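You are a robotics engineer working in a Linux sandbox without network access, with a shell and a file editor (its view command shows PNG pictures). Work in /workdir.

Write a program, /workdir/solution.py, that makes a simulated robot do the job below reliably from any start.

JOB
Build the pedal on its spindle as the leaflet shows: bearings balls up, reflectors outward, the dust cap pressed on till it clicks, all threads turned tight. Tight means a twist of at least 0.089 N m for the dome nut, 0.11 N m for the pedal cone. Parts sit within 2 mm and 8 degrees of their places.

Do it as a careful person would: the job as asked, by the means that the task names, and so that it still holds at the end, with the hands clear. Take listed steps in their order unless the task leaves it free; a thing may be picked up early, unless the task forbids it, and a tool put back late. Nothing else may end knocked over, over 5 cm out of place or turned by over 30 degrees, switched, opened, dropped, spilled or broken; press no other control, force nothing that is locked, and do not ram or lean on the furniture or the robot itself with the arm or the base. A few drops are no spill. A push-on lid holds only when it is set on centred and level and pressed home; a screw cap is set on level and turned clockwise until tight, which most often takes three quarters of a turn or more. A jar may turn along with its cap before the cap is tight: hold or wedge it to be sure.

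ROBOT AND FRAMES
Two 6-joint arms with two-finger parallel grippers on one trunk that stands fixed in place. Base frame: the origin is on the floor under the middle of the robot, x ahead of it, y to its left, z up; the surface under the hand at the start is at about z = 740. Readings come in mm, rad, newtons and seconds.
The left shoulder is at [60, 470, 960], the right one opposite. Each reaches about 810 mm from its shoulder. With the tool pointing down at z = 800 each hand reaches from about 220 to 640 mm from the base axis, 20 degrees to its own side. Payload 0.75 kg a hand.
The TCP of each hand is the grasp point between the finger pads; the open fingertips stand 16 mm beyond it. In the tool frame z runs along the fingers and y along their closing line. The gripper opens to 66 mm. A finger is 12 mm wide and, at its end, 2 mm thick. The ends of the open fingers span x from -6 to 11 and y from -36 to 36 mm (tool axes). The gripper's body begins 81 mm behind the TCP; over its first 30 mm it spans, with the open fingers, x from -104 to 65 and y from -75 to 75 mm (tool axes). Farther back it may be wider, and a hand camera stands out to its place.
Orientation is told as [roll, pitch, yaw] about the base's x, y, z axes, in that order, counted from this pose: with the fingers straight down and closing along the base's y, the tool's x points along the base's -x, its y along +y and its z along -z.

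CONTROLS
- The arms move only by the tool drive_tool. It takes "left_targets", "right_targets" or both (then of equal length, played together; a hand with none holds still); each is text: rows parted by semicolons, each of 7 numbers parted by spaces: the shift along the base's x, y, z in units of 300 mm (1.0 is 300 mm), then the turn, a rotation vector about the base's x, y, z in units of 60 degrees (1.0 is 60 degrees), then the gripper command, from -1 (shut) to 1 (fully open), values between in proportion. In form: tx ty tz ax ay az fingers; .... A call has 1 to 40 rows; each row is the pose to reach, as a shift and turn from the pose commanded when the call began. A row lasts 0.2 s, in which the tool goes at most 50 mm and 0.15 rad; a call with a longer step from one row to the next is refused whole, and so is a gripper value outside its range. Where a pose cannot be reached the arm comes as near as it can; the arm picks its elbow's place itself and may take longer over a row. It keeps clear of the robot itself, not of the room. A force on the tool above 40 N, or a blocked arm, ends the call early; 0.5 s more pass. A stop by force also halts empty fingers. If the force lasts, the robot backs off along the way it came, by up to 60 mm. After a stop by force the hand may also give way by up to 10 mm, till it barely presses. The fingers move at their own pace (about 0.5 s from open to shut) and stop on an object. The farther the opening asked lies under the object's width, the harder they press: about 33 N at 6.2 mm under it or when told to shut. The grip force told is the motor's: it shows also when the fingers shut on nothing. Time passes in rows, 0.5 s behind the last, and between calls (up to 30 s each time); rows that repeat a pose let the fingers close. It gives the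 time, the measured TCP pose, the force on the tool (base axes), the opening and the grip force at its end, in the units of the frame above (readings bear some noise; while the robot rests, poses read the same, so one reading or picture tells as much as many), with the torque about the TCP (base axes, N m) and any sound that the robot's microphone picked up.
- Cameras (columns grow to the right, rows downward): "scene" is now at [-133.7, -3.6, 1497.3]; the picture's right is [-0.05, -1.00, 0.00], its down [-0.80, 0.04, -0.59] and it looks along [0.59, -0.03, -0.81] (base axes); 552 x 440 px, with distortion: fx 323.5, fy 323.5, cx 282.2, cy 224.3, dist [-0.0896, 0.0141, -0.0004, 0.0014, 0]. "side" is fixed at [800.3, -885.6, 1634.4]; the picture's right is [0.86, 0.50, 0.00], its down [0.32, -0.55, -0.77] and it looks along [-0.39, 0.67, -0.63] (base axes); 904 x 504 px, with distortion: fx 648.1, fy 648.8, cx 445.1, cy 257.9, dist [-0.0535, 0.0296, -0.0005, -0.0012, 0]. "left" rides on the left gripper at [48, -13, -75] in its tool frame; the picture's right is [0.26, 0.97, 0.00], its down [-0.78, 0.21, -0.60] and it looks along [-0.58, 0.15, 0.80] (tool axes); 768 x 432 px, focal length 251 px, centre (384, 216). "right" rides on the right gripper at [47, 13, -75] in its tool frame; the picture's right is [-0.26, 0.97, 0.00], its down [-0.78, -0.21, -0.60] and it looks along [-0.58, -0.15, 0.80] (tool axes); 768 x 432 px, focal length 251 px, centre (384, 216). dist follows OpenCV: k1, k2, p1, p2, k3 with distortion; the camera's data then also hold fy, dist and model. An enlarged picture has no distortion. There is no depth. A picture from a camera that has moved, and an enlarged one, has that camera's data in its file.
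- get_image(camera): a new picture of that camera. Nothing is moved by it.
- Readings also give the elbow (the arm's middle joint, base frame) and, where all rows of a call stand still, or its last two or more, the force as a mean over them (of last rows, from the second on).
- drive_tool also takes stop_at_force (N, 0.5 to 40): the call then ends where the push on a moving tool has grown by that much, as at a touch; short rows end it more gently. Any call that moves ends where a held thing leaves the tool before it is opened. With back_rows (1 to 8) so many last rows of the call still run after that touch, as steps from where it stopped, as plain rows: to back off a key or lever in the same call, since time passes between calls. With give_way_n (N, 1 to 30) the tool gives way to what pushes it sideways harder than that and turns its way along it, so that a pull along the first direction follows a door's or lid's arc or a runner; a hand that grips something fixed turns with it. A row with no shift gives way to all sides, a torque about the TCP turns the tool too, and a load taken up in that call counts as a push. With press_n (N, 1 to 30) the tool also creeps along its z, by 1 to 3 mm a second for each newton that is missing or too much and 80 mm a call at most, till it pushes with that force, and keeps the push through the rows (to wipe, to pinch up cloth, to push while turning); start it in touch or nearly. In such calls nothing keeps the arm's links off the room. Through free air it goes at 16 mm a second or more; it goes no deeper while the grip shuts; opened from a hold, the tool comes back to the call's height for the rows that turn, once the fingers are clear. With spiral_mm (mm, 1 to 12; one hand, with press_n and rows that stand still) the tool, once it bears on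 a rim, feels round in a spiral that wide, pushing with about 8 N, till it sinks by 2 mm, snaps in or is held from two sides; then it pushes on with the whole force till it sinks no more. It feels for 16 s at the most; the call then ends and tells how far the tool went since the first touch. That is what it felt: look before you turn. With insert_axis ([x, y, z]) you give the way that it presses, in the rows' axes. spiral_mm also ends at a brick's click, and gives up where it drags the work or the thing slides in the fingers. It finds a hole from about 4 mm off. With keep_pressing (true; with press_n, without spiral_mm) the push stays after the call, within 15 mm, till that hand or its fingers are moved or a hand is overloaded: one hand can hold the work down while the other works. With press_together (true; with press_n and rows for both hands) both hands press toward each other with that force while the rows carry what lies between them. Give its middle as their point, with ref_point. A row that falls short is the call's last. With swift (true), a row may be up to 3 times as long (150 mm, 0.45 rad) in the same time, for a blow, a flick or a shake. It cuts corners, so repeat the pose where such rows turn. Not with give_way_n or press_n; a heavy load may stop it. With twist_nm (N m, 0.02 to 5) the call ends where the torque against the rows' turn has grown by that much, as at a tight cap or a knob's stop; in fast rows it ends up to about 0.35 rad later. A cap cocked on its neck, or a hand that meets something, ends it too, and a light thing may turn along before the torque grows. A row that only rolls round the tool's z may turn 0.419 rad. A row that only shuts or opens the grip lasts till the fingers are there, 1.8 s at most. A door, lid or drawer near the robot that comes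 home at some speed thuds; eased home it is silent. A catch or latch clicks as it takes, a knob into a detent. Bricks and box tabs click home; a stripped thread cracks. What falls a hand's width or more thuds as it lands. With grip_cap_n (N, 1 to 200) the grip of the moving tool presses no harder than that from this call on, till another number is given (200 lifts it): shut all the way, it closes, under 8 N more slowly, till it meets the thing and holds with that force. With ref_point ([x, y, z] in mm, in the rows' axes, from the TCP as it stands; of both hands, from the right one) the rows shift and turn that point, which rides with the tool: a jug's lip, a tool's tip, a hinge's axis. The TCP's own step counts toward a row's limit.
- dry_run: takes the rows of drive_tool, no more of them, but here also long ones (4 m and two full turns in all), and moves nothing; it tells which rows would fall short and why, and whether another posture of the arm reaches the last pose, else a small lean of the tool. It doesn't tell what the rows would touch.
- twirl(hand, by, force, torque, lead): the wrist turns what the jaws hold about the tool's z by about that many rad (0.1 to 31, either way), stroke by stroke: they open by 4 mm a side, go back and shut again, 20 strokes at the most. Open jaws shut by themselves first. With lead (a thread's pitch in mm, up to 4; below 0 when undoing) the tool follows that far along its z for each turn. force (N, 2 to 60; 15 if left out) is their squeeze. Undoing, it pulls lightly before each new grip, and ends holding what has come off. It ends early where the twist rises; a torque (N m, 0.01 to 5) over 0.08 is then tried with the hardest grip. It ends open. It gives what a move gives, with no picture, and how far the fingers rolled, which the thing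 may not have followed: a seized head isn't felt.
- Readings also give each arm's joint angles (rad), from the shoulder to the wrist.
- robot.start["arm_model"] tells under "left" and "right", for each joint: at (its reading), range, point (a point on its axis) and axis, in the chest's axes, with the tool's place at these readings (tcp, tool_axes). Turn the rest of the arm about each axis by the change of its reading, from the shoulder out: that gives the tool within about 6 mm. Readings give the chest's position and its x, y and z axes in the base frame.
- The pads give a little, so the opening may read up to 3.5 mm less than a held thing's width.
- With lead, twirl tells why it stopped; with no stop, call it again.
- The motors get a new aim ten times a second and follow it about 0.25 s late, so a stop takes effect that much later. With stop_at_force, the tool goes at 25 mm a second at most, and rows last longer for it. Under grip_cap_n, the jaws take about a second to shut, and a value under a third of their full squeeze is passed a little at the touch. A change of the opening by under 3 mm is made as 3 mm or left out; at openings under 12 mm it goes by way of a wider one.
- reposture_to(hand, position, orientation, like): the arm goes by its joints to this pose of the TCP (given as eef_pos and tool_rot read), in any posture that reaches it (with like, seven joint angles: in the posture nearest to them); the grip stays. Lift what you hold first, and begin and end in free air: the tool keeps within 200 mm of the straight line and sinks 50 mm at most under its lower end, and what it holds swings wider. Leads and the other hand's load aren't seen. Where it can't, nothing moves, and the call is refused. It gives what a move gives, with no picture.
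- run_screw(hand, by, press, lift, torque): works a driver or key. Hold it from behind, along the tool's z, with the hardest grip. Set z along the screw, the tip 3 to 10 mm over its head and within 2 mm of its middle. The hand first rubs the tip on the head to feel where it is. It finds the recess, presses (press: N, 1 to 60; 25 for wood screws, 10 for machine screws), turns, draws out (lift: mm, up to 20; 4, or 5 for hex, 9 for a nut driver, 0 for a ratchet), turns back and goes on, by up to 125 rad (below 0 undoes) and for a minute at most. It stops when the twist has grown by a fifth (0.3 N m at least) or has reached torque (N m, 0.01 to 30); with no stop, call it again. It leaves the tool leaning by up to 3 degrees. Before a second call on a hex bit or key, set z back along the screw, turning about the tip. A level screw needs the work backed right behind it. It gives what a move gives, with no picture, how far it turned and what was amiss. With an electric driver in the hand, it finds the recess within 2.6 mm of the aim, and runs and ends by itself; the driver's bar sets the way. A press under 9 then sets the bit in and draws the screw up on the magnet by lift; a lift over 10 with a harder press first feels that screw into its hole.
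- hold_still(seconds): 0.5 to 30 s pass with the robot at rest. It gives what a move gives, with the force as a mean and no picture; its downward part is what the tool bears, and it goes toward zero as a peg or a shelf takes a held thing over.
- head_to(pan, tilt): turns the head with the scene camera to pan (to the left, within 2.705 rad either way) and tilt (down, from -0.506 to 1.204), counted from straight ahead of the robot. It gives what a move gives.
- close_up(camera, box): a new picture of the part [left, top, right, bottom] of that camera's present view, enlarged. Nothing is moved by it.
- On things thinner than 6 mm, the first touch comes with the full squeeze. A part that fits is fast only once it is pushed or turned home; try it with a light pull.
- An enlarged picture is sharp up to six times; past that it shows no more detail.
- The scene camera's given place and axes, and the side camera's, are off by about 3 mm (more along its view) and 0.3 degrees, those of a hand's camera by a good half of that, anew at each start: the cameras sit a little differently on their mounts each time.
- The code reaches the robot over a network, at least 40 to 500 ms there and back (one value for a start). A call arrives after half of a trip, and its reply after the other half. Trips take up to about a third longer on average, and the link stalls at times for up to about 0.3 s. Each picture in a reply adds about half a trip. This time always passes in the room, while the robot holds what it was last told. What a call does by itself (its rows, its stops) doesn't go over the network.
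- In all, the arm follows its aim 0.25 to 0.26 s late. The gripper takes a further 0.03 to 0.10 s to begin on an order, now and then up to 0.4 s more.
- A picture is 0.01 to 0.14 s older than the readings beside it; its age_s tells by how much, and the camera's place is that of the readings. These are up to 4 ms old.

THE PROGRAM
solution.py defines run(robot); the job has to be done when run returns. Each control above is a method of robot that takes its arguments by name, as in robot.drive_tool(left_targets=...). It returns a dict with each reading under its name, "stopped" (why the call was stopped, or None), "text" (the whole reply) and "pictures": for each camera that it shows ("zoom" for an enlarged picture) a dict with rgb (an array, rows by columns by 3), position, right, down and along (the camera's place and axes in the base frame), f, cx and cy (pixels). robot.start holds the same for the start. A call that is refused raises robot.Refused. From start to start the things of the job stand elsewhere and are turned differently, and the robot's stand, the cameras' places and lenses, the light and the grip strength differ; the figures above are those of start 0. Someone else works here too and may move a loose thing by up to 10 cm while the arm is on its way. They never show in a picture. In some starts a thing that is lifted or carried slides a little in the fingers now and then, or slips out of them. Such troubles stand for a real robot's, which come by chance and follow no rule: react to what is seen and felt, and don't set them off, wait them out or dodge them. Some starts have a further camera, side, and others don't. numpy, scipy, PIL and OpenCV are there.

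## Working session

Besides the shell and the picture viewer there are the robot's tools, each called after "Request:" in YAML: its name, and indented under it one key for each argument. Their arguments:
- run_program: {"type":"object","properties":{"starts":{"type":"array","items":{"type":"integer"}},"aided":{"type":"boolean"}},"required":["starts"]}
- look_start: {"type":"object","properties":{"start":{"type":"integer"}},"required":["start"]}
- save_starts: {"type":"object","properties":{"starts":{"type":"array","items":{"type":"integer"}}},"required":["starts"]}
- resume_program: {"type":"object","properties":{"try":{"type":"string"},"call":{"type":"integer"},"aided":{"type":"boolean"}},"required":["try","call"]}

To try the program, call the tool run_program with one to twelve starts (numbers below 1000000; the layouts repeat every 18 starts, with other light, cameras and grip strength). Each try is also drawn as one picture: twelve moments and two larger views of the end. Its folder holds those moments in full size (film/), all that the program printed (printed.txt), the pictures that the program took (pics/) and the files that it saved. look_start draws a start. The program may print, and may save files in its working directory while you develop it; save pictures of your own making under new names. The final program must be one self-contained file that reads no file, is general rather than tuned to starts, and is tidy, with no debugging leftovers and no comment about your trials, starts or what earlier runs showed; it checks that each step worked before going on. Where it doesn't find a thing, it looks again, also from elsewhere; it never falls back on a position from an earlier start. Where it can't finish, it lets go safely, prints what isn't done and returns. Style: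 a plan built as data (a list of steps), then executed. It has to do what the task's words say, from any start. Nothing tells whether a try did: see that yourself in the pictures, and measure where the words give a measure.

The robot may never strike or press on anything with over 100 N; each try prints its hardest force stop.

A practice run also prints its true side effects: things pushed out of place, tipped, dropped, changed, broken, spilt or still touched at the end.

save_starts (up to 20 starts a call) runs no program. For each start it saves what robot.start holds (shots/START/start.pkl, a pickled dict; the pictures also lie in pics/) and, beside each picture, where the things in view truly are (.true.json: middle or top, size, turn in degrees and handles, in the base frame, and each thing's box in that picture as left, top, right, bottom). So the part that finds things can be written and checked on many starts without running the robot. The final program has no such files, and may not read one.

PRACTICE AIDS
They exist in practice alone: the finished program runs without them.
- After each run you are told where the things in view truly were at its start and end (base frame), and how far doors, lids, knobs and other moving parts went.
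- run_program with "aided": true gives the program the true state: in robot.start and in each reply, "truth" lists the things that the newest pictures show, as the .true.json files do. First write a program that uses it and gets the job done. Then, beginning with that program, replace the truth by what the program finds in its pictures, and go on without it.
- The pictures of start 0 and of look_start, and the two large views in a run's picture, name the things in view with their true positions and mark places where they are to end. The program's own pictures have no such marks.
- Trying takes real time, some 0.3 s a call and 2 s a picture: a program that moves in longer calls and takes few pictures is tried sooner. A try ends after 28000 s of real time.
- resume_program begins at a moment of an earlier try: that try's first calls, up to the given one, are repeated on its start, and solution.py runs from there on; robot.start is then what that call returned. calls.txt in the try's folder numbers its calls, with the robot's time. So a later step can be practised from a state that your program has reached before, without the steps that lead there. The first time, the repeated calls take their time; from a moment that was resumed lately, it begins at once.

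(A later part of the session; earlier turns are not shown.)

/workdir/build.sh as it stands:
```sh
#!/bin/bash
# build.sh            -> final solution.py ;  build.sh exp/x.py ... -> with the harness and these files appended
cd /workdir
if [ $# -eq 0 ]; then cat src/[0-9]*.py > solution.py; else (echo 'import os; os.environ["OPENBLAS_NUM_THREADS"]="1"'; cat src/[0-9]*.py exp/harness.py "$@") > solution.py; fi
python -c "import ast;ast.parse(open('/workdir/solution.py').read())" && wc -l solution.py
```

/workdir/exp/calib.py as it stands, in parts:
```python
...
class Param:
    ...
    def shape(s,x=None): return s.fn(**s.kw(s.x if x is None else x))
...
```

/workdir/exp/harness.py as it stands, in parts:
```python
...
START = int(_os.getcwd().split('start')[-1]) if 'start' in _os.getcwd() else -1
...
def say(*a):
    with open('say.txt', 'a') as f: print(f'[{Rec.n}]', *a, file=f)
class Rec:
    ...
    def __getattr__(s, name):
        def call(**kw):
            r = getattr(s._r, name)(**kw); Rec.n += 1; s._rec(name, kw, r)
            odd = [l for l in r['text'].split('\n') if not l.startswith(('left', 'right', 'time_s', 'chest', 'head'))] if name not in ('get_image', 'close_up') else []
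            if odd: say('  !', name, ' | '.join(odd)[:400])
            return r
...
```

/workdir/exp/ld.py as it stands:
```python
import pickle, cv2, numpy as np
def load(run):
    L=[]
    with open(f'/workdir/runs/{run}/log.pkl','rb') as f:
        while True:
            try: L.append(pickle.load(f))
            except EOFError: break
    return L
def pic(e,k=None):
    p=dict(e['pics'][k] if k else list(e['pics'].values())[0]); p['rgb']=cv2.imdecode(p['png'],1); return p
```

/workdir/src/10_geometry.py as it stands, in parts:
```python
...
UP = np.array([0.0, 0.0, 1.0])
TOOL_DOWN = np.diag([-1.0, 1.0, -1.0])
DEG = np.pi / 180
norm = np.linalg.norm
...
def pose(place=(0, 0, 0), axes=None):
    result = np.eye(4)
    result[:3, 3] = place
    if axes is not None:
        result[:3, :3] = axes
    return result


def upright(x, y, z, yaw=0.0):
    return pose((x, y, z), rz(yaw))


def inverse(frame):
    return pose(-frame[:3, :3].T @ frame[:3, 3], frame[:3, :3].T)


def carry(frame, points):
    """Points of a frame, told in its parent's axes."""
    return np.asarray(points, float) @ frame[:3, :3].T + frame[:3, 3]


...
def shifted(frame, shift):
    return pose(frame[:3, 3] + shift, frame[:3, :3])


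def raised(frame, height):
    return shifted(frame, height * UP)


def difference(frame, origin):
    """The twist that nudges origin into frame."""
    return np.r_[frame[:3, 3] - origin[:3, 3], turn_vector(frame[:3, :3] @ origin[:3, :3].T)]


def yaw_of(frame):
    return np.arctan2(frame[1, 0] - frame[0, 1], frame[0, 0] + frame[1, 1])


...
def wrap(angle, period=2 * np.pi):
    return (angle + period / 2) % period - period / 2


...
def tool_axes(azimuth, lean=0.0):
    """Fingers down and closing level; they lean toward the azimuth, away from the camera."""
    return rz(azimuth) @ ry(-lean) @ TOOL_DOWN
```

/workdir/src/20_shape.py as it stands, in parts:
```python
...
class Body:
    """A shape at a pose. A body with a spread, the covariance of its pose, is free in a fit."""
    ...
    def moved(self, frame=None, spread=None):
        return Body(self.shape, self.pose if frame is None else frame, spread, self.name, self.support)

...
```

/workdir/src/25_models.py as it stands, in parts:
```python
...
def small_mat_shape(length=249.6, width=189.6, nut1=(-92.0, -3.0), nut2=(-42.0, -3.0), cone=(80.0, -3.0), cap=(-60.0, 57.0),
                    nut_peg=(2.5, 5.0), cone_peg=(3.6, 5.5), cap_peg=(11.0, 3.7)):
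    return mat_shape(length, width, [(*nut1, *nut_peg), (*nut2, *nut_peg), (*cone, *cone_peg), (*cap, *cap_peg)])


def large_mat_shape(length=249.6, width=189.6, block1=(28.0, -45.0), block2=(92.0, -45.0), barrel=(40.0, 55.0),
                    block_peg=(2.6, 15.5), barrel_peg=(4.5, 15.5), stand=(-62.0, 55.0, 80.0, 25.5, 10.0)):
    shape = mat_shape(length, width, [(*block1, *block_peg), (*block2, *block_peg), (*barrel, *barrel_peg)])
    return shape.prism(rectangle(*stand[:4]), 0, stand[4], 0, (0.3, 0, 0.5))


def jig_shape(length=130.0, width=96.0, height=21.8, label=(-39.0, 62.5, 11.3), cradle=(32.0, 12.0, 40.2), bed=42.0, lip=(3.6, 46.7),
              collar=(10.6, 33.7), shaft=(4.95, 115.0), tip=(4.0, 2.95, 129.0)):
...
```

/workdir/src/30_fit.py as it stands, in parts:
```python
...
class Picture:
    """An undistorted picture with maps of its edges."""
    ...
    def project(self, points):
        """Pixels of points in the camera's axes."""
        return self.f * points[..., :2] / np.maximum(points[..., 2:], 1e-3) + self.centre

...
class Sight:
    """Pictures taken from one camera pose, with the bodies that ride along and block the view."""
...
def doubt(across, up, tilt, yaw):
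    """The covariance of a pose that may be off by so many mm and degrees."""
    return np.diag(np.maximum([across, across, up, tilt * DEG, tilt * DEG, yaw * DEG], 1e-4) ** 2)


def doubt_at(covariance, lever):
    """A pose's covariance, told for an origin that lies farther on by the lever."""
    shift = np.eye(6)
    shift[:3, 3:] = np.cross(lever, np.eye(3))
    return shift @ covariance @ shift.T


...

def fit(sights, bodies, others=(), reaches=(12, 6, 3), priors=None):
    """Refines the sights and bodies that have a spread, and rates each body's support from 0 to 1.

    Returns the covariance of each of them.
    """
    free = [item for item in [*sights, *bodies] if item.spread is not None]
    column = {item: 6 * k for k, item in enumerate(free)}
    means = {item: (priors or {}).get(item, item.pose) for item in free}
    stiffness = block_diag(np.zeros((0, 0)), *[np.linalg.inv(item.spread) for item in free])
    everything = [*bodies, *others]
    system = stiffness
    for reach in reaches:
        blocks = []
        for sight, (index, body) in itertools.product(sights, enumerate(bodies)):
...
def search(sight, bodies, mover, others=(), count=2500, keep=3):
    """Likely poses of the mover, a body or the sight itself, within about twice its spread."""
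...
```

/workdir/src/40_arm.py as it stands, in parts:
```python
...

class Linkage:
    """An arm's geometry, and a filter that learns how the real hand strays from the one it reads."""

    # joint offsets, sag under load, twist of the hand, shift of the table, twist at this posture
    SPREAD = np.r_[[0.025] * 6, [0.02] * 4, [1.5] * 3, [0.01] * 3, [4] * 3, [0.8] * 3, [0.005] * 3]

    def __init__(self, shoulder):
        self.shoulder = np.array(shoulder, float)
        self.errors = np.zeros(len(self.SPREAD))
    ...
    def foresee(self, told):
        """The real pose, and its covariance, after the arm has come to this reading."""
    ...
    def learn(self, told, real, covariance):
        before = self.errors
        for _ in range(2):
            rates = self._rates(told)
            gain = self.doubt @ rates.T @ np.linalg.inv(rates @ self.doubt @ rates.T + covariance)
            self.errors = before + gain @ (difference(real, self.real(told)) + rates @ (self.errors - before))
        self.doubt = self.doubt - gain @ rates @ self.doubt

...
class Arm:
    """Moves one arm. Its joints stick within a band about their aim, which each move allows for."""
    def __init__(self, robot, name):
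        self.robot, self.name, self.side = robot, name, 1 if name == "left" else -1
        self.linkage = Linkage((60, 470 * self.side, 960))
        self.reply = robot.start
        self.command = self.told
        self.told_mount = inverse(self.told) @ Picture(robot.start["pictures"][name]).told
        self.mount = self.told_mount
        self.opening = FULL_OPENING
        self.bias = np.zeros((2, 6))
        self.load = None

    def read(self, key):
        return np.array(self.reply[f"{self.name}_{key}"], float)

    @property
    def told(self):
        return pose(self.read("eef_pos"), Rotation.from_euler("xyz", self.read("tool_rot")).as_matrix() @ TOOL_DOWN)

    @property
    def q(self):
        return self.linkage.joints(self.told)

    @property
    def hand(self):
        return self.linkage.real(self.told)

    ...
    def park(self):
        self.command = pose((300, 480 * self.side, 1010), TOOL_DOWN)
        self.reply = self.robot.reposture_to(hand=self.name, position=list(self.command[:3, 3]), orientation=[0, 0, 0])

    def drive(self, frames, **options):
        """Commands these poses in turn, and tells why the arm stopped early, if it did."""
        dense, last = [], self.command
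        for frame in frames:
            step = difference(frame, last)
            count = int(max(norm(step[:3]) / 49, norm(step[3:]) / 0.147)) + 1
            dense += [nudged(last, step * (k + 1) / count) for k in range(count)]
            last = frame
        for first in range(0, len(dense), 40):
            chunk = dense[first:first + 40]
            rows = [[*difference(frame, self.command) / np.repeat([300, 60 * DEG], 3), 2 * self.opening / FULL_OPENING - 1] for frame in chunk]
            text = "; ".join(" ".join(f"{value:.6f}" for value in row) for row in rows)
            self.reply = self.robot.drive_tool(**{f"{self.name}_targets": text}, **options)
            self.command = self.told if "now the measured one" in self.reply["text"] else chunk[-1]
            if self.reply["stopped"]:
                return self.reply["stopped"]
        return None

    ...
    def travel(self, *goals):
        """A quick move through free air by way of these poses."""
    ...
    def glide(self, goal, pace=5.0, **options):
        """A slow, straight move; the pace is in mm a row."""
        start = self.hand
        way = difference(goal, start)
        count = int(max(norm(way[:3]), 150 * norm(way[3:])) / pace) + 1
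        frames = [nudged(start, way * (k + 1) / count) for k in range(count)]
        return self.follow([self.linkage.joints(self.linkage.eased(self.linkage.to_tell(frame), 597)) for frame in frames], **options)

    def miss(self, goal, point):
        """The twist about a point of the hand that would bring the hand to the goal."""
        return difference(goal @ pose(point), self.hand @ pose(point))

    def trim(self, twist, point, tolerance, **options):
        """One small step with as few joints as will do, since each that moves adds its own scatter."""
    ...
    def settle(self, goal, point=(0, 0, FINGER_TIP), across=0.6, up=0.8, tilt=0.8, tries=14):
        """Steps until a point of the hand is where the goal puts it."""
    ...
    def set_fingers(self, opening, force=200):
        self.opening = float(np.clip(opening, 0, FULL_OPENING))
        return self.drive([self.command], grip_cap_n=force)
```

```bash
cd /workdir && python - <<'E'
s=open('src/40_arm.py').read()
s=s.replace('''        self.reply = robot.start
        self.command = self.told
        self.told_mount = inverse(self.told) @ Picture(robot.start["pictures"][name]).told
        self.mount = self.told_mount
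''','''        self.note(robot.start)
        self.command = self.told
        self.lens = Picture(robot.start["pictures"][name])
        self.mount = self.told_mount = inverse(self.told) @ self.lens.told
''')
s=s.replace('''    @property
    def told(self):
        return pose(self.read("eef_pos"), Rotation.from_euler("xyz", self.read("tool_rot")).as_matrix() @ TOOL_DOWN)
''','''    def note(self, reply):
        self.reply = reply
        self.told = pose(self.read("eef_pos"), Rotation.from_euler("xyz", self.read("tool_rot")).as_matrix() @ TOOL_DOWN)
''')
s=s.replace('''self.reply = self.robot.reposture_to(hand=self.name, position=list(self.command[:3, 3]), orientation=[0, 0, 0])''','''self.note(self.robot.reposture_to(hand=self.name, position=list(self.command[:3, 3]), orientation=[0, 0, 0]))''')
s=s.replace('''self.reply = self.robot.drive_tool(**{f"{self.name}_targets": text}, **options)''','''self.note(self.robot.drive_tool(**{f"{self.name}_targets": text}, **options))''')
s=s.rstrip('\n')+'''

    def picture(self, points=None):
        """A picture from the hand's camera, enlarged on these points if any are given."""
        if points is None:
            picture = Picture(self.robot.get_image(camera=self.name)["pictures"][self.name])
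        else:
            picture = enlarged(self.robot, self.name, self.lens, carry(inverse(self.hand @ self.mount), points))
        told = picture.told @ inverse(self.told_mount)
        if norm(difference(told, self.told) * [1, 1, 1, 100, 100, 100]) > 0.7:
            self.told = told
        return picture

    def sight(self, pictures):
        """The hand camera's pictures, from where it is thought to be."""
        hand, covariance = self.linkage.foresee(self.told)
        riders = [body.moved(inverse(self.mount) @ body.pose) for body in self.fingers() + [self.load] if body]
        return Sight(pictures, hand @ self.mount, doubt_at(covariance, hand[:3, :3] @ self.mount[:3, 3]), riders)

    def align_camera(self, picture):
        """Finds by the fingers' edges how the camera sits on the hand."""
        view = self.told_mount[:3, 2]
        spread = doubt(1.1, 1.1, 0.1, 0.1) + block_diag(6 * np.outer(view, view), np.zeros((3, 3)))
        sight, fingers = Sight([picture], self.told_mount, spread), self.fingers()
        if settle_on(sight, fingers, sight) < 0.7:
            return False
        self.mount = sight.pose
        return True


'''
s=s.replace('''class Linkage:''','''def enlarged(robot, camera, lens, points):
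    """An enlarged picture that holds these points, which are given in the camera's axes."""
    pixels = np.clip(lens.project(points), 0, lens.size)
    low, high = pixels.min(0), pixels.max(0)
    half = lens.size * max(1 / 6, *((high - low) / lens.size)) / 2
    middle = np.clip((low + high) / 2, half, lens.size - half)
    box = [int(round(value)) for value in (*(middle - half), *(middle + half))]
    return Picture(robot.close_up(camera=camera, box=box)["pictures"]["zoom"])


class Linkage:''',1)
open('src/40_arm.py','w').write(s)
s=open('src/30_fit.py').read()
s=s.rstrip('\n')+'''


def settle_on(sight, bodies, mover, others=(), keep=3):
    """Puts the mover at the best of its likely poses, and tells the bodies' support there."""
    start, tried = mover.pose, []
    for candidate in search(sight, bodies, mover, others, keep=keep):
        mover.pose = candidate
        fit([sight], bodies, others, (8, 4, 3), {mover: start}, [mover])
        drift = difference(mover.pose, start)
        supports = [body.support for body in bodies]
        tried.append((np.mean(supports) - 0.003 * drift @ np.linalg.solve(mover.spread, drift), mover.pose, supports))
    _, mover.pose, supports = max(tried, key=lambda outcome: outcome[0])
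    for body, support in zip(bodies, supports):
        body.support = support
    return np.mean(supports)


'''
s=s.replace("def fit(sights, bodies, others=(), reaches=(12, 6, 3), priors=None):","def fit(sights, bodies, others=(), reaches=(12, 6, 3), priors=None, free=None):")
s=s.replace("    free = [item for item in [*sights, *bodies] if item.spread is not None]","    free = free or [item for item in [*sights, *bodies] if item.spread is not None]")
open('src/30_fit.py','w').write(s)
E
cat > src/50_bench.py <<'E'
# ---------------------------------------------------------------- what is on the table

class Bench:
    """What is known of the things on the table."""

    def __init__(self, robot):
        self.robot = robot
        self.arms = [Arm(robot, name) for name in ("left", "right")]
        self.jig, self.mats, self.parts = None, [], []

    @property
    def bodies(self):
        return [self.jig, *self.mats, *self.parts]

    def look(self, arm, anchor, close=None, wide=True):
        """Takes pictures, close ones of these points, and finds by the anchor where the hand is."""
        sight = arm.sight([arm.picture() if wide else arm.picture(close)])
        expected = sight.pose
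        sight.spread = 2 * sight.spread
        if settle_on(sight, [anchor], sight, self.bodies) < 0.45:
            sight.pose = expected
        if wide and close is not None:
            sight.pictures.append(arm.picture(carry(expected @ inverse(sight.pose), close)))
        loose = [body.moved(spread=doubt(1.5, 0.2, 0, 0.4)) for body in [self.jig, *self.mats] if body is not anchor]
        covariance = fit([sight], [anchor, *loose], self.parts, (6, 3, 3), {sight: expected})[sight]
        if anchor.support > 0.45:
            hand = sight.pose @ inverse(arm.mount)
            arm.linkage.learn(arm.told, hand, doubt_at(covariance, hand[:3, 3] - sight.pose[:3, 3]))
        sight.pose, sight.spread = arm.hand @ arm.mount, None
        return sight


E
cat > exp/aid.py <<'E'
import glob,json
K=np.array([1,1,1,57.3,57.3,57.3])
def aided_bench(robot):
    b=Bench(robot); T={}
    for f in glob.glob(f'/workdir/shots/{START%18}/pics/*.true.json'):
        for t in json.load(open(f))['things']: T[t['name']]=upright(*t['centre'][:2],749,t['yaw']*DEG)
    b.mats=[Body(large_mat_shape(),T['outer end plate']@pose((66,45,0))),Body(small_mat_shape(),T['blue seal']@pose((92,62,0)))]; b.jig=Body(jig_shape(),raised(T['pedal spindle'],-9))
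    for a in b.arms: a.park()
    b.lens=Picture(robot.start['pictures']['scene'])
    rescene(b,[b.jig,*b.mats],1)
    return b
def rescene(b,bodies,sp):
    pics=[enlarged(b.robot,'scene',b.lens,carry(inverse(b.lens.told)@m.pose,m.shape.corners*[1.3,1.3,1.1])) for m in bodies]
    s=Sight(pics,getattr(b,'scene',pics[0].told))
    if not hasattr(b,'scene'):
        s.spread=doubt(3,4,.3,.3); say('scene',settle_on(s,bodies,s)); b.scene=s.pose; s.spread=None
    for m in bodies:
        m.spread=doubt(sp,0,0,sp*.5); p=m.pose; say('land',settle_on(s,[m],m),difference(m.pose,p)*K,m.place,yaw_of(m.pose)/DEG); m.spread=None
def ball(p,r): return np.array(p)+r*np.vstack([np.eye(3),-np.eye(3)])
E
cat > exp/e7.py <<'E'
def run(robot):
    robot=Rec(robot); b=aided_bench(robot); a=b.arms[1]; J=b.jig.place
    d=J-a.linkage.shoulder; az=np.arctan2(d[1],d[0]); top=J+129*UP
    at=lambda p,x,z,az=az,lean=0: pose(p,tool_axes(az,lean))@pose((-x,0,-z))
    a.travel(at(top+70*UP,3,16)); say('align',a.align_camera(a.picture(carry(a.hand,[(0,-50,0),(0,50,0)]))),a.mount[:3,3])
    b.look(a,b.jig); say(b.jig.support); a.opening=24
    a.travel(at(top+15*UP,3,16)); b.look(a,b.jig,ball(top,40)); say(b.jig.support)
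    if START==0:
        for x in(-8,-6,-4,-2,0,3,8,10,12,14):
            g=at(top,x,12); a.glide(g); a.settle(g,across=.5)
            a.set_fingers(0,6); b.look(a,b.jig,ball(top,25)); say('x',x,'top in hand',carry(inverse(a.hand),top),'gap',a.gap,a.read('gripper_force'),b.jig.support); a.set_fingers(24)
        # touch down on the spindle top with shut fingers
        for x in(3,-7):
            a.glide(at(top+8*UP,x,16)); a.set_fingers(0); a.glide(at(top-6*UP,x,16),2,free=False); b.look(a,b.jig,ball(top,25)); say('touch',x,carry(inverse(a.hand),top)); a.glide(at(top+8*UP,x,16))
    else:
        az2=yaw_of(b.jig.pose); az2=az+wrap(az2-az,np.pi); col=J+33*UP
        a.opening=34; a.travel(at(top+15*UP,3,16,az2)); b.look(a,b.jig)
        a.set_fingers(34)
        for z in(14,10,5,0,-10):
            g=at(top,3,z,az2); a.glide(g); a.settle(g)
            for F in(5,200):
                a.set_fingers(0,F); say('top at z',z,F,'gap',a.gap,a.read('gripper_force'))
            a.set_fingers(34)
        a.glide(at(top+15*UP,3,16,az2))
        # cradle, across its 12 mm
        az3=az+wrap(az2+np.pi/2-az,np.pi); c=carry(b.jig.pose,(32,0,42))
        a.opening=26; a.travel(at(c+105*UP,3,16,az3)); b.look(a,b.jig)
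        for z in(14,10,5,0):
            g=at(c,3,z,az3); a.glide(g,10); a.settle(g)
            for F in(5,200):
                a.set_fingers(0,F); say('cradle at z',z,F,'gap',a.gap,a.read('gripper_force'))
            if z: a.set_fingers(26)
        h0=a.hand; rel=inverse(h0)@b.jig.pose
        goal=upright(*(J[:2]+[-55,25]),740,yaw_of(b.jig.pose)+40*DEG)
        say(a.glide(goal@inverse(rel),4,free=False),a.read('wrist_force'),a.read('wrist_torque')); say('short by',difference(goal,a.hand@rel)*K)
        p=a.hand@rel; b.jig.pose=upright(*p[:2,3],740,yaw_of(p)); a.picture(); a.set_fingers(26); a.glide(raised(a.hand,110),15); a.park(); rescene(b,[b.jig],10)
    a.park()
E
./build.sh exp/aid.py exp/e7.py
```

```text
1059 solution.py
```

Request:
run_program:
  starts: [0,18]
  aided: true

```text
start 0: the program ran to its end; ended at 94 s after 95 calls; force stops 0; side effects: none; picture: runs/013_start0/film.png
truly, at the start (base frame, mm): pedal spindle middle [371.0, -68.0, 805.0], turned -86.0 degrees; blue seal middle [313.0, -188.0, 758.0], turned -95.0 degrees; pedal bearing middle [308.0, -245.0, 760.0], turned -95.0 degrees; studded end plate middle [484.0, 87.0, 789.0], turned -7.0 degrees; pedal barrel middle [431.0, 136.0, 782.0], turned 151.0 degrees; rubber tread block middle [378.0, 132.0, 782.0], turned 58.0 degrees; amber reflector middle [418.0, -334.0, 779.0], turned -95.0 degrees; rubber tread block middle [484.0, 163.0, 782.0], turned -27.0 degrees; amber reflector middle [413.0, -382.0, 779.0], turned -95.0 degrees; outer end plate middle [379.0, 280.0, 762.0], turned -99.0 degrees; pedal washer middle [303.0, -305.0, 759.0], turned -95.0 degrees; pedal washer middle [298.0, -359.0, 759.0], turned -95.0 degrees; pedal bearing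 middle [362.0, -305.0, 760.0], turned -95.0 degrees; dome nut middle [369.0, -272.0, 756.0], turned -50.0 degrees; dome nut middle [376.0, -228.0, 756.0], turned -180.0 degrees; pedal cone middle [358.0, -175.0, 753.0], turned 104.0 degrees
truly, at the end (base frame, mm): pedal spindle middle [371.0, -68.0, 805.0], turned -86.0 degrees; blue seal middle [313.0, -188.0, 758.0], turned -95.0 degrees; pedal bearing middle [308.0, -245.0, 760.0], turned -95.0 degrees; studded end plate middle [484.0, 87.0, 789.0], turned -7.0 degrees; pedal barrel middle [431.0, 136.0, 782.0], turned 151.0 degrees; rubber tread block middle [378.0, 132.0, 782.0], turned 58.0 degrees; amber reflector middle [418.0, -334.0, 779.0], turned -95.0 degrees; rubber tread block middle [484.0, 163.0, 782.0], turned -27.0 degrees; amber reflector middle [413.0, -382.0, 779.0], turned -95.0 degrees; outer end plate middle [379.0, 280.0, 762.0], turned -99.0 degrees; pedal washer middle [303.0, -305.0, 759.0], turned -95.0 degrees; pedal washer middle [298.0, -359.0, 759.0], turned -95.0 degrees; pedal bearing middle [362.0, -305.0, 760.0], turned -95.0 degrees; dome nut middle [369.0, -272.0, 756.0], turned -50.0 degrees; dome nut middle [376.0, -228.0, 756.0], turned -180.0 degrees; pedal cone middle [358.0, -175.0, 753.0], turned 104.0 degrees

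start 18: the program ran to its end; ended at 98 s after 73 calls; force stops 7, the hardest at 52 N; side effects: none; picture: runs/013_start18/film.png
truly, at the start (base frame, mm): pedal spindle middle [371.0, -68.0, 805.0], turned -86.0 degrees; blue seal middle [313.0, -188.0, 758.0], turned -95.0 degrees; pedal bearing middle [308.0, -245.0, 760.0], turned -95.0 degrees; studded end plate middle [484.0, 87.0, 789.0], turned -7.0 degrees; pedal barrel middle [431.0, 136.0, 782.0], turned 151.0 degrees; rubber tread block middle [378.0, 132.0, 782.0], turned 58.0 degrees; amber reflector middle [418.0, -334.0, 779.0], turned -95.0 degrees; rubber tread block middle [484.0, 163.0, 782.0], turned -27.0 degrees; amber reflector middle [413.0, -382.0, 779.0], turned -95.0 degrees; outer end plate middle [379.0, 280.0, 762.0], turned -99.0 degrees; pedal washer middle [303.0, -305.0, 759.0], turned -95.0 degrees; pedal washer middle [298.0, -359.0, 759.0], turned -95.0 degrees; pedal bearing middle [362.0, -305.0, 760.0], turned -95.0 degrees; dome nut middle [369.0, -272.0, 756.0], turned -50.0 degrees; dome nut middle [376.0, -228.0, 756.0], turned -180.0 degrees; pedal cone middle [358.0, -175.0, 753.0], turned 104.0 degrees
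truly, at the end (base frame, mm): pedal spindle middle [352.0, -49.0, 805.0], turned -88.0 degrees; blue seal middle [313.0, -188.0, 758.0], turned -95.0 degrees; pedal bearing middle [308.0, -245.0, 760.0], turned -95.0 degrees; studded end plate middle [484.0, 87.0, 789.0], turned -7.0 degrees; pedal barrel middle [431.0, 136.0, 782.0], turned 151.0 degrees; rubber tread block middle [378.0, 132.0, 782.0], turned 58.0 degrees; amber reflector middle [418.0, -334.0, 779.0], turned -95.0 degrees; rubber tread block middle [484.0, 163.0, 782.0], turned -27.0 degrees; amber reflector middle [413.0, -382.0, 779.0], turned -95.0 degrees; outer end plate middle [379.0, 280.0, 762.0], turned -99.0 degrees; pedal washer middle [303.0, -305.0, 759.0], turned -95.0 degrees; pedal washer middle [298.0, -359.0, 759.0], turned -95.0 degrees; pedal bearing middle [362.0, -305.0, 760.0], turned -95.0 degrees; dome nut middle [369.0, -272.0, 756.0], turned -50.0 degrees; dome nut middle [376.0, -228.0, 756.0], turned -180.0 degrees; pedal cone middle [358.0, -175.0, 753.0], turned 104.0 degrees
```

```bash
cd /workdir && cut -c1-260 runs/013_start0/say.txt runs/013_start18/say.txt
```

```text
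[5] scene 0.7743777126235002
[5] land 0.8547843277702268 [-0.04 -0.08 -0.   -0.    0.   -0.45] [370.96 -68.08 740.  ] -86.44970055707229
[5] land 0.7313358093419451 [ 0.38  0.07  0.   -0.   -0.    0.41] [413.5  207.84 749.  ] -98.5919294806714
[5] land 0.7896466876579998 [ 0.09  0.21  0.   -0.   -0.    0.14] [ 366.84 -284.84  749.  ] -94.85535692780054
[7] align True [ 46.66  11.84 -73.64]
[8] 0.8638169139745414
[11] 0.8600254391061405
[17] x -8 top in hand [-9.74  0.14 10.4 ] gap 0.6 0.1 0.8045812768887087
[23] x -6 top in hand [-6.48 -0.34 11.92] gap 0.0 25.9 0.8587007993255954
[32] x -4 top in hand [-6.96  0.02 10.32] gap 0.0 25.6 0.8560576686174439
[37] x -2 top in hand [-1.65  0.01 12.74] gap 7.8 5.5 0.8065832644655109
[42] x 0 top in hand [ 0.14  0.01 12.69] gap 7.4 26.4 0.7996750028230697
[54] x 3 top in hand [ 0.62 -0.01 10.03] gap 7.8 19.0 0.8122355776346181
[63] x 8 top in hand [ 6.21 -0.02 11.76] gap 7.4 27.5 0.8075916350308884
[68] x 10 top in hand [13.43  0.03 11.81] gap 0.0 1.0 0.8249648961901397
[76] x 12 top in hand [ 9.5   0.02 10.28] gap 7.4 23.5 0.8347101571207401
[81] x 14 top in hand [14.93 -0.72 11.82] gap 0.0 0.1 0.8270804009527596
[87] touch 3 [ 1.73  0.5  16.47]
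[93] touch -7 [-8.94  0.01  8.35]
[5] scene 0.7880953045446614
[5] land 0.8716149720706601 [-0.03 -0.07 -0.   -0.    0.   -0.47] [370.97 -68.07 740.  ] -86.46840901240212
[5] land 0.7377646726913691 [ 0.31  0.1   0.   -0.   -0.    0.35] [413.43 207.87 749.  ] -98.65152538033011
[5] land 0.7993566877451614 [ 0.11  0.26  0.   -0.    0.    0.15] [ 366.85 -284.79  749.  ] -94.85451515180766
[7] align True [ 45.04  11.03 -71.78]
[8] 0.8614370079622657
[11] 0.8579248337359494
[16] top at z 14 5 gap 7.4 16.2
[17] top at z 14 200 gap 7.4 15.7
[22] top at z 10 5 gap 7.4 11.8
[23] top at z 10 200 gap 7.4 11.5
[27] top at z 5 5 gap 7.4 13.5
[28] top at z 5 200 gap 7.4 13.7
[31] top at z 0 5 gap 9.6 12.3
[32] top at z 0 200 gap 9.6 26.7
[35] top at z -10 5 gap 9.6 6.2
[36] top at z -10 200 gap 9.6 26.6
[42]   ! drive_tool stops so far: 1, the hardest at 40 N | stopped in row 1 (right hand): the force on the tool passed its limit at 40 N (the readings are from after the stop); the commanded pose is now the measured one
[43]   ! drive_tool stops so far: 1, the hardest at 40 N
[43] cradle at z 14 5 gap 0.0 20.2
[44]   ! drive_tool stops so far: 1, the hardest at 40 N
[44] cradle at z 14 200 gap 0.0 20.7
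[45]   ! drive_tool stops so far: 1, the hardest at 40 N
[46]   ! drive_tool stops so far: 2, the hardest at 40 N | stopped in row 4 (right hand): the force on the tool passed its limit at 40 N (the readings are from after the stop); the commanded pose is now the measured one
[47]   ! drive_tool stops so far: 2, the hardest at 40 N
[48]   ! drive_tool stops so far: 2, the hardest at 40 N
[49]   ! drive_tool stops so far: 2, the hardest at 40 N
[50]   ! drive_tool stops so far: 2, the hardest at 40 N
[51]   ! drive_tool stops so far: 2, the hardest at 40 N
[52]   ! drive_tool stops so far: 2, the hardest at 40 N
[53]   ! drive_tool stops so far: 2, the hardest at 40 N
[54]   ! drive_tool stops so far: 3, the hardest at 47 N | stopped in row 1 (right hand): the force on the tool passed its limit at 47 N (the readings are from after the stop); the commanded pose is now the measured one
[55]   ! drive_tool stops so far: 3, the hardest at 47 N
[55] cradle at z 10 5 gap 0.0 2.6
[56]   ! drive_tool stops so far: 3, the hardest at 47 N
[56] cradle at z 10 200 gap 0.0 2.2
[57]   ! drive_tool stops so far: 3, the hardest at 47 N
[58]   ! drive_tool stops so far: 4, the hardest at 47 N | stopped in row 4 (right hand): the force on the tool passed its limit at 43 N (the readings are from after the stop); the commanded pose is now the measured one
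[59]   ! drive_tool stops so far: 5, the hardest at 47 N | stopped in row 1 (right hand): the force on the tool passed its limit at 43 N (the readings are from after the stop); the commanded pose is now the measured one
[60]   ! drive_tool stops so far: 5, the hardest at 47 N
[60] cradle at z 5 5 gap 0.0 11.6
[61]   ! drive_tool stops so far: 5, the hardest at 47 N
[61] cradle at z 5 200 gap 0.0 12.4
[62]   ! drive_tool stops so far: 5, the hardest at 47 N
[63]   ! drive_tool stops so far: 6, the hardest at 47 N | stopped in row 5 (right hand): the force on the tool passed its limit at 43 N (the readings are from after the stop); the commanded pose is now the measured one
[64]   ! drive_tool stops so far: 7, the hardest at 52 N | stopped in row 1 (right hand): the force on the tool passed its limit at 52 N (the readings are from after the stop); the commanded pose is now the measured one
[65]   ! drive_tool stops so far: 7, the hardest at 52 N
[65] cradle at z 0 5 gap 0.0 9.8
[66]   ! drive_tool stops so far: 7, the hardest at 52 N
[66] cradle at z 0 200 gap 0.0 9.9
[67]   ! drive_tool stops so far: 7, the hardest at 52 N
[67] None [  3.3 -19.9   5.2] [ 0.28  0.03 -0.11]
[67] short by [-30.01  10.29  -8.66  -0.83   0.86   2.63]
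[69]   ! drive_tool stops so far: 7, the hardest at 52 N
[70]   ! drive_tool stops so far: 7, the hardest at 52 N
[71]   ! reposture_to stops so far: 7, the hardest at 52 N
[72] land 0.37276636850670786 [ 6.41  4.91  0.   -0.    0.    8.87] [352.4  -48.46 740.  ] -40.22718747769603
[73]   ! reposture_to stops so far: 7, the hardest at 52 N
```

```bash
cd /workdir/exp && cat > calls.py <<'E'
from dev import *
L=load(sys.argv[1]); a,b=int(sys.argv[2]),int(sys.argv[3]); t0=0
for e in L[a:b+1]:
    if 'time_s' not in e or e['pics'] and e['call']!='start': print(e['n'],e['call'],e['kw']); continue
    kw=dict(e['kw']); h='left' if 'left_targets' in kw or kw.get('hand')=='left' else 'right'
    rows=kw.pop(h+'_targets','0 0 0 0 0 0 0').split(';'); r=np.array(rows[-1].split(),float)*[300,300,300,60,60,60,33]+[0,0,0,0,0,0,33]
    print(e['n'],h[0],f"t{e['time_s']:.1f} n{len(rows)}",np.round(r,1),np.array(e[h+'_eef_pos']),np.round(np.array(e[h+'_tool_rot'])/DEG,1),'g',e[h+'_finger_gap'],e[h+'_gripper_force'],'F',np.round(e[h+'_wrist_force']),np.array(e[h+'_wrist_torque'])[2],kw or '',(e['stopped'] or '')[:40])
E
python calls.py 013_start0 12 66
```

```text
12 r t13.7 n6 [-4.3 -5.9  2.6  1.7 -2.2 -0.4 24. ] [366.4 -80.5 881.4] [ 2.1  1.4 50.7] g 24.2 0.0 F [12. 15. -2.] -0.01  
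13 r t14.6 n1 [ -1.7   0.9 -19.7  -1.5   1.4   0.3  24. ] [366.7 -79.1 881.2] [ 2.1  1.  50.7] g 24.2 0.0 F [2. 0. 6.] 0.07  
14 r t15.4 n1 [-0.4 -2.3  8.5  0.5 -0.4 -0.2 24. ] [366.4 -79.3 881.2] [ 2.1  1.1 50.7] g 24.2 0.1 F [4. 6. 0.] -0.01  
15 r t17.3 n1 [0. 0. 0. 0. 0. 0. 0.] [365.3 -81.3 878.4] [ 2.   1.5 50.7] g 0.6 0.1 F [ 3.  5. -1.] -0.01 {'grip_cap_n': 6} 
16 get_image {'camera': 'right'}
17 close_up {'camera': 'right', 'box': [309, 160, 467, 249]}
18 r t19.0 n1 [ 0.  0.  0.  0.  0.  0. 24.] [365.3 -81.3 878.4] [ 2.   1.5 50.7] g 24.5 0.1 F [ 3.  4. -2.] -0.02 {'grip_cap_n': 200} 
19 r t19.9 n1 [ 3.1  3.  -6.6 -0.4  0.7 -0.1 24. ] [367.  -78.5 880.4] [ 2.3  1.3 50.7] g 24.5 0.0 F [-10. -12.  -1.] 0.0  
20 r t20.8 n1 [ 0.1  1.2  9.   1.  -1.   0.  24. ] [367.4 -78.2 880. ] [ 2.2  1.2 50.7] g 24.5 0.0 F [ 6.  6. -0.] 0.0  
21 r t22.8 n1 [0. 0. 0. 0. 0. 0. 0.] [367.  -78.4 879.9] [ 2.1  1.3 50.6] g 0.0 25.9 F [ 4.  4. -1.] 0.02 {'grip_cap_n': 6} 
22 get_image {'camera': 'right'}
23 close_up {'camera': 'right', 'box': [305, 151, 463, 239]}
24 r t24.6 n1 [ 0.  0.  0.  0.  0.  0. 24.] [366.6 -78.  880. ] [ 2.3  1.3 50.6] g 23.9 0.0 F [4. 5. 1.] 0.01 {'grip_cap_n': 200} 
25 r t25.5 n1 [ 2.4 -0.4 -9.  -1.3  0.7  0.1 24. ] [369.2 -76.4 880.6] [ 2.   1.1 50.7] g 23.9 0.0 F [-11. -12.  -2.] -0.02  
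26 r t26.3 n1 [-3.2 -1.1  6.1  0.5 -0.4 -0.  24. ] [368.3 -78.3 878.6] [ 2.   1.6 50.7] g 23.9 0.0 F [7. 9. 1.] 0.04  
27 r t27.2 n1 [ 2.7  4.6  5.4  1.  -0.3 -0.1 24. ] [368.5 -77.2 879.2] [ 2.1  1.5 50.7] g 23.9 0.1 F [-1. -2. -3.] 0.03  
28 r t28.1 n1 [ 0.7 -0.3 -0.2 -0.2 -0.2  0.1 24. ] [369.9 -75.6 881.2] [ 2.1  1.  50.7] g 23.9 0.0 F [-4. -7. -4.] -0.02  
29 r t28.9 n1 [-3.2 -4.  -5.2 -0.7  0.6  0.  24. ] [368.9 -76.8 879.8] [ 2.1  1.3 50.7] g 23.9 0.0 F [ 7.  8. -0.] 0.0  
30 r t30.8 n1 [0. 0. 0. 0. 0. 0. 0.] [366.7 -78.8 878.4] [ 2.1  1.9 50.7] g 0.0 25.6 F [-3. -3. -3.] 0.01 {'grip_cap_n': 6} 
31 get_image {'camera': 'right'}
32 close_up {'camera': 'right', 'box': [305, 153, 465, 243]}
33 r t32.5 n1 [ 0.  0.  0.  0.  0.  0. 24.] [366.7 -78.7 878.4] [ 2.1  1.9 50.7] g 23.9 0.0 F [-6. -7. -3.] -0.01 {'grip_cap_n': 200} 
34 r t33.8 n3 [ 2.7  3.2 -6.2 -0.3  0.7 -0.  24. ] [370.  -75.  880.6] [ 2.1  1.6 50.7] g 23.9 0.0 F [-11. -13.  -1.] 0.0  
35 r t35.9 n1 [0. 0. 0. 0. 0. 0. 0.] [370.1 -74.9 880.7] [ 2.5  1.6 50.6] g 7.8 5.5 F [-8. -9.  1.] -0.03 {'grip_cap_n': 6} 
36 get_image {'camera': 'right'}
37 close_up {'camera': 'right', 'box': [302, 136, 461, 226]}
38 r t37.6 n1 [ 0.  0.  0.  0.  0.  0. 24.] [370.7 -74.2 880.5] [ 2.5  1.3 50.7] g 23.6 0.2 F [ -8. -10.   0.] -0.01 {'grip_cap_n': 200} 
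39 r t38.5 n1 [ 0.3  2.  -0.3 -0.2 -0.3  0.  24. ] [370.7 -73.7 880.1] [ 2.5  1.4 50.7] g 23.6 0.0 F [-10. -13.  -1.] -0.04  
40 r t40.4 n1 [0. 0. 0. 0. 0. 0. 0.] [371.1 -73.3 880.6] [ 2.1  1.4 50.8] g 7.4 26.4 F [ -8. -12.   0.] -0.03 {'grip_cap_n': 6} 
41 get_image {'camera': 'right'}
42 close_up {'camera': 'right', 'box': [300, 132, 461, 223]}
43 r t42.1 n1 [ 0.  0.  0.  0.  0.  0. 24.] [371.  -73.3 880.3] [ 2.1  1.5 50.8] g 24.5 0.0 F [-10. -11.  -0.] -0.01 {'grip_cap_n': 200} 
44 r t43.0 n1 [ 2.8  2.   0.1  0.3  0.3 -0.  24. ] [372.3 -71.7 880.2] [ 2.1  1.4 50.8] g 24.5 0.1 F [-11. -13.   0.] 0.03  
45 r t43.9 n1 [ 0.2  1.1  9.5  0.9 -1.2  0.1 24. ] [372.9 -70.4 880.6] [ 2.1  1.  50.8] g 24.5 0.0 F [6. 6. 1.] 0.0  
46 r t44.9 n1 [-0.9 -3.5 -2.7 -0.5  0.5 -0.2 24. ] [373.3 -71.5 880.5] [ 2.1  1.2 50.8] g 24.5 0.0 F [ 3.  5. -1.] -0.02  
47 r t45.7 n1 [-1.4  2.  -9.2 -0.5  0.9  0.1 24. ] [372.2 -71.2 879.8] [ 2.5  1.3 50.8] g 24.5 0.0 F [-8. -7.  2.] 0.04  
48 r t46.7 n1 [ 3.   0.8 11.5  1.  -1.4  0.2 24. ] [372.8 -71.5 878.5] [ 2.2  1.3 50.8] g 24.5 0.1 F [ 7. 10.  1.] -0.02  
49 r t47.5 n1 [-0.3  0.8 12.   0.9 -0.6 -0.1 24. ] [372.8 -71.8 878.6] [ 2.2  1.3 50.8] g 24.5 0.1 F [ 1.  2. -7.] -0.02  
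50 r t48.4 n1 [-0.4  0.9 -9.  -0.7  1.  -0.1 24. ] [373.2 -70.6 881. ] [ 2.4  1.2 50.8] g 24.5 0.1 F [-4. -7. -4.] 0.01  
51 r t49.3 n1 [-2.1 -3.7 -4.8 -0.7  0.4  0.1 24. ] [372.7 -71.7 880. ] [ 2.3  1.4 50.8] g 24.5 0.2 F [7. 9. 2.] -0.01  
52 r t51.2 n1 [0. 0. 0. 0. 0. 0. 0.] [371.4 -73.  878. ] [ 2.3  1.7 50.8] g 7.8 19.0 F [ 4.  4. -0.] -0.06 {'grip_cap_n': 6} 
53 get_image {'camera': 'right'}
54 close_up {'camera': 'right', 'box': [297, 133, 463, 226]}
55 r t52.9 n1 [ 0.  0.  0.  0.  0.  0. 24.] [371.4 -73.  878. ] [ 2.3  1.7 50.8] g 23.6 0.1 F [ 4.  4. -1.] 0.01 {'grip_cap_n': 200} 
56 r t54.2 n3 [ 4.2  6.  -7.2 -0.7  0.1 -0.1 24. ] [376.6 -67.5 880.4] [ 2.2  1.1 50.8] g 23.6 0.0 F [-10. -15.  -2.] 0.02  
57 r t55.1 n1 [-1.5 -1.8  7.3  0.9 -0.1 -0.  24. ] [376.1 -67.9 880.8] [ 2.2  1.3 50.8] g 23.6 0.0 F [-1. -2. -2.] -0.01  
58 r t56.0 n1 [ 1.9  2.6 -7.3 -0.4  0.3 -0.  24. ] [377.  -66.6 880.8] [ 2.2  1.1 50.8] g 23.6 0.1 F [-11. -13.   0.] 0.04  
59 r t56.8 n1 [-2.  -2.4  6.9  0.3 -0.2  0.  24. ] [376.6 -67.  880.3] [ 2.2  1.3 50.8] g 23.6 0.1 F [7. 8. 1.] 0.05  
60 r t57.7 n1 [ 0.6 -0.9 -0.3 -0.4 -0.2  0.1 24. ] [376.1 -67.4 879.5] [ 2.2  1.5 50.8] g 23.6 0.0 F [6. 8. 1.] 0.0  
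61 r t59.6 n1 [0. 0. 0. 0. 0. 0. 0.] [374.9 -68.2 879.5] [ 2.2  1.9 50.9] g 7.4 27.5 F [1. 2. 0.] 0.02 {'grip_cap_n': 6} 
62 get_image {'camera': 'right'}
63 close_up {'camera': 'right', 'box': [288, 115, 463, 213]}
64 r t61.3 n1 [ 0.  0.  0.  0.  0.  0. 24.] [375.1 -68.3 879.5] [ 2.2  1.9 50.9] g 24.5 0.1 F [6. 8. 0.] 0.01 {'grip_cap_n': 200} 
65 r t62.2 n1 [ 2.8  5.8 -6.9  0.2  0.2 -0.4 24. ] [377.7 -65.5 879.9] [ 2.2  1.3 50.6] g 24.5 0.0 F [-10. -12.   0.] 0.14  
66 r t64.2 n1 [0. 0. 0. 0. 0. 0. 0.] [379.3 -63.3 879.6] [ 2.2  0.8 50.6] g 0.0 1.0 F [-7. -9. -0.] 0.02 {'grip_cap_n': 6} 
```

```bash
cd /workdir && sed -i "s/'chest', 'head'))\]/'chest', 'head', 'stops so far'))]/" exp/harness.py
cat > exp/e8.py <<'E'
def run(robot):
    robot=Rec(robot); a=Arm(robot,'right'); a.park(); rng=np.random.default_rng(START)
    g=pose((350,-100,980),tool_axes(0.9)); a.opening=24; a.travel(g)
    tol=np.array([.6,.6,.8,.014,.014,.012])
    for k in range(24):
        q0=a.q; goal=shifted(g,rng.normal(size=3)*1.5); P=[a.told]; tw=a.miss(goal,(0,0,0))
        a.trim(tw,(0,0,0),tol); P.append(a.told)
        if k%2: a.note(robot.hold_still(seconds=1.0))
        P.append(a.told)
        if k%4>1: a.drive([a.command])
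        P.append(a.told)
        a.set_fingers(0,[6,200,15][k%3]); P.append(a.told); f=(a.gap,a.read('gripper_force'))
        a.note(robot.hold_still(seconds=1.0)); f+=(a.gap,a.read('gripper_force'))
        a.set_fingers(24); P.append(a.told)
        say(k,'want',tw[:3],*[np.round(difference(y,x)[:3],1) for x,y in zip(P,P[1:])],[6,200,15][k%3],np.array(f))
E
./build.sh exp/e8.py
```

```text
1018 solution.py
```

Request:
run_program:
  starts: [0]
  aided: true

```text
start 0: the program ran to its end; ended at 168 s after 122 calls; force stops 0; side effects: none; picture: runs/014_start0/film.png
truly, at the start (base frame, mm): pedal spindle middle [371.0, -68.0, 805.0], turned -86.0 degrees; blue seal middle [313.0, -188.0, 758.0], turned -95.0 degrees; pedal bearing middle [308.0, -245.0, 760.0], turned -95.0 degrees; studded end plate middle [484.0, 87.0, 789.0], turned -7.0 degrees; pedal barrel middle [431.0, 136.0, 782.0], turned 151.0 degrees; rubber tread block middle [378.0, 132.0, 782.0], turned 58.0 degrees; amber reflector middle [418.0, -334.0, 779.0], turned -95.0 degrees; rubber tread block middle [484.0, 163.0, 782.0], turned -27.0 degrees; amber reflector middle [413.0, -382.0, 779.0], turned -95.0 degrees; outer end plate middle [379.0, 280.0, 762.0], turned -99.0 degrees; pedal washer middle [303.0, -305.0, 759.0], turned -95.0 degrees; pedal washer middle [298.0, -359.0, 759.0], turned -95.0 degrees; pedal bearing middle [362.0, -305.0, 760.0], turned -95.0 degrees; dome nut middle [369.0, -272.0, 756.0], turned -50.0 degrees; dome nut middle [376.0, -228.0, 756.0], turned -180.0 degrees; pedal cone middle [358.0, -175.0, 753.0], turned 104.0 degrees
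truly, at the end (base frame, mm): pedal spindle middle [371.0, -68.0, 805.0], turned -86.0 degrees; blue seal middle [313.0, -188.0, 758.0], turned -95.0 degrees; pedal bearing middle [308.0, -245.0, 760.0], turned -95.0 degrees; studded end plate middle [484.0, 87.0, 789.0], turned -7.0 degrees; pedal barrel middle [431.0, 136.0, 782.0], turned 151.0 degrees; rubber tread block middle [378.0, 132.0, 782.0], turned 58.0 degrees; amber reflector middle [418.0, -334.0, 779.0], turned -95.0 degrees; rubber tread block middle [484.0, 163.0, 782.0], turned -27.0 degrees; amber reflector middle [413.0, -382.0, 779.0], turned -95.0 degrees; outer end plate middle [379.0, 280.0, 762.0], turned -99.0 degrees; pedal washer middle [303.0, -305.0, 759.0], turned -95.0 degrees; pedal washer middle [298.0, -359.0, 759.0], turned -95.0 degrees; pedal bearing middle [362.0, -305.0, 760.0], turned -95.0 degrees; dome nut middle [369.0, -272.0, 756.0], turned -50.0 degrees; dome nut middle [376.0, -228.0, 756.0], turned -180.0 degrees; pedal cone middle [358.0, -175.0, 753.0], turned 104.0 degrees
```

```bash
cd /workdir && cut -c1-260 runs/014_start0/say.txt
```

```text
[6] 0 want [-0.41  0.6  -1.04] [-0.1  0.8 -0.1] [0. 0. 0.] [0. 0. 0.] [-0.4  0.4 -1.2] [ 0.1 -0.1  0. ] 6 [0.6 0.1 0.6 0. ]
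[11] 1 want [-0.04 -1.1  -0.16] [-0.3 -1.   0. ] [0. 0. 0.] [0. 0. 0.] [-0.5 -1.   0.1] [-0.1 -0.3  0. ] 200 [ 0.  22.6  0.  23. ]
[16] 2 want [ 2.66  3.42 -1.86] [ 2.2  2.9 -1.4] [0. 0. 0.] [ 0.1  0.1 -0.1] [-0.3  0.4 -0.1] [-0.3 -0.5  0.2] 15 [0.3 0.1 0.3 0.1]
[22] 3 want [-2.9  -1.83  0.66] [-2.5 -2.1 -0.5] [-0.5 -0.5  0.3] [0. 0. 0.] [-0.3 -0.7  0.1] [0.1 0.  0. ] 6 [ 0.  19.2  0.  19.3]
[26] 4 want [-1.29  2.07 -1.17] [ 0.3  0.5 -0.1] [0. 0. 0.] [0. 0. 0.] [-0.4  0.7 -1. ] [ 0.  -0.2  0. ] 200 [ 0.  25.4  0.  26.1]
[31] 5 want [1.2  0.58 1.33] [ 0.9 -0.3  0.3] [0.5 0.5 0.6] [0. 0. 0.] [0.7 0.5 0.8] [-0.1 -0.4  0. ] 15 [ 0.  13.   0.  13.2]
[36] 6 want [ 0.92  2.66 -0.09] [0.9 2.9 0.7] [0. 0. 0.] [ 0.   0.1 -0.1] [0.2 0.5 0.3] [ 0.1 -0.5  0. ] 6 [0.3 0.  0.3 0.2]
[42] 7 want [ 1.15 -2.9  -0.27] [ 0.7 -2.9 -0.1] [ 0.1 -0.3  0. ] [0. 0. 0.] [0. 0. 0.] [0. 0. 0.] 200 [ 0.  23.8  0.  24. ]
[46] 8 want [-0.34  1.44 -1.82] [-0.2  2.4 -2.7] [0. 0. 0.] [0. 0. 0.] [-0.1  0.8 -2. ] [ 0.1 -0.2  0. ] 15 [ 0.  13.2  0.  12.7]
[51] 9 want [-2.88 -2.39  4.33] [-2.9 -1.5  2.6] [-0.1 -0.1  0.1] [0. 0. 0.] [-1.1 -1.7  0.7] [0. 0. 0.] 6 [0.  6.4 0.  6.6]
[56] 10 want [1.09 1.29 0.36] [1.  1.1 0.2] [0. 0. 0.] [0. 0. 0.] [0.3 0.  0.1] [0.  0.1 0. ] 200 [ 0.  25.9  0.  25.2]
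[62] 11 want [2.11 0.72 0.83] [3.2 1.6 2.3] [ 0.1  0.1 -0.3] [0. 0. 0.] [1.5 0.3 0. ] [ 0.  -0.2  0. ] 15 [ 0.  12.9  0.  13. ]
[66] 12 want [-4.48 -1.59 -0.52] [-5.5 -2.5 -0.4] [0. 0. 0.] [0. 0. 0.] [-0.5 -0.8  0.1] [-0.2 -0.2  0. ] 6 [0.  0.  0.  0.1]
[71] 13 want [4.94 0.21 0.87] [4.1 1.2 2.7] [ 0.2 -0.2  0. ] [0. 0. 0.] [0. 0. 0.] [-0.1 -0.2 -0.1] 200 [ 0.  25.6  0.  25.9]
[76] 14 want [ 0.52  2.47 -3.6 ] [-0.4  2.  -2.7] [0. 0. 0.] [ 0.   0.  -0.1] [ 0.3  0.3 -0.7] [ 0.  -0.5  0. ] 15 [0.3 0.  0.3 0.1]
[82] 15 want [-1.87  1.69  2.44] [-0.5  1.8  4.1] [0.  0.  0.2] [0. 0. 0.] [-0.4  0.3  0. ] [ 0.  -0.4  0.1] 6 [0.  2.3 0.  2.1]
[86] 16 want [ 2.2  -0.23 -4.36] [ 2.   0.8 -2.9] [0. 0. 0.] [0. 0. 0.] [ 0.4 -0.8 -3.9] [ 0.1 -0.2 -0.1] 200 [ 0.  25.8  0.  26.1]
[91] 17 want [-4.81 -2.01  2.98] [-5.1 -2.3  1.8] [-0.1 -0.3  0.2] [0. 0. 0.] [-0.6 -0.6  0.1] [0. 0. 0.] 15 [0. 0. 0. 0.]
[96] 18 want [0.87 1.79 0.54] [1.2 1.3 0.2] [0. 0. 0.] [0.1 0.1 0. ] [0.8 1.  1.5] [ 0.2 -0.3  0. ] 6 [0.3 0.  0.3 0.2]
[102] 19 want [ 1.54 -2.68 -2.79] [ 1.5 -3.2 -2. ] [ 0.1 -0.3 -0.2] [0. 0. 0.] [ 0.3 -0.2  0. ] [-0.6 -0.5 -2.5] 200 [ 0.  23.8  0.  23.6]
[106] 20 want [-1.45  1.55  5.51] [-1.8  1.5  5.9] [0. 0. 0.] [0. 0. 0.] [-0.1  0.5  0.3] [-0.1 -0.4  0. ] 15 [0.  0.1 0.  0. ]
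[111] 21 want [ 0.46  2.19 -3.69] [ 0.2  1.5 -4.6] [-0.1  0.  -0.3] [0. 0. 0.] [-0.5  0.5 -0.2] [ 0.1 -0.4  0. ] 6 [0.  0.1 0.  0.1]
[116] 22 want [3.88 2.08 2.75] [3.8 1.6 1.2] [0. 0. 0.] [0.1 0.1 0. ] [-0.1 -0.2  0. ] [-0.2 -0.3  0. ] 200 [ 0.  26.   0.  25.5]
[122] 23 want [-5.41 -1.02  1.63] [-5.8 -2.7  0.4] [-0.1  0.   0.2] [0. 0. 0.] [-0.4 -0.5  0.1] [0. 0. 0.] 15 [ 0.  20.7  0.  21. ]
```

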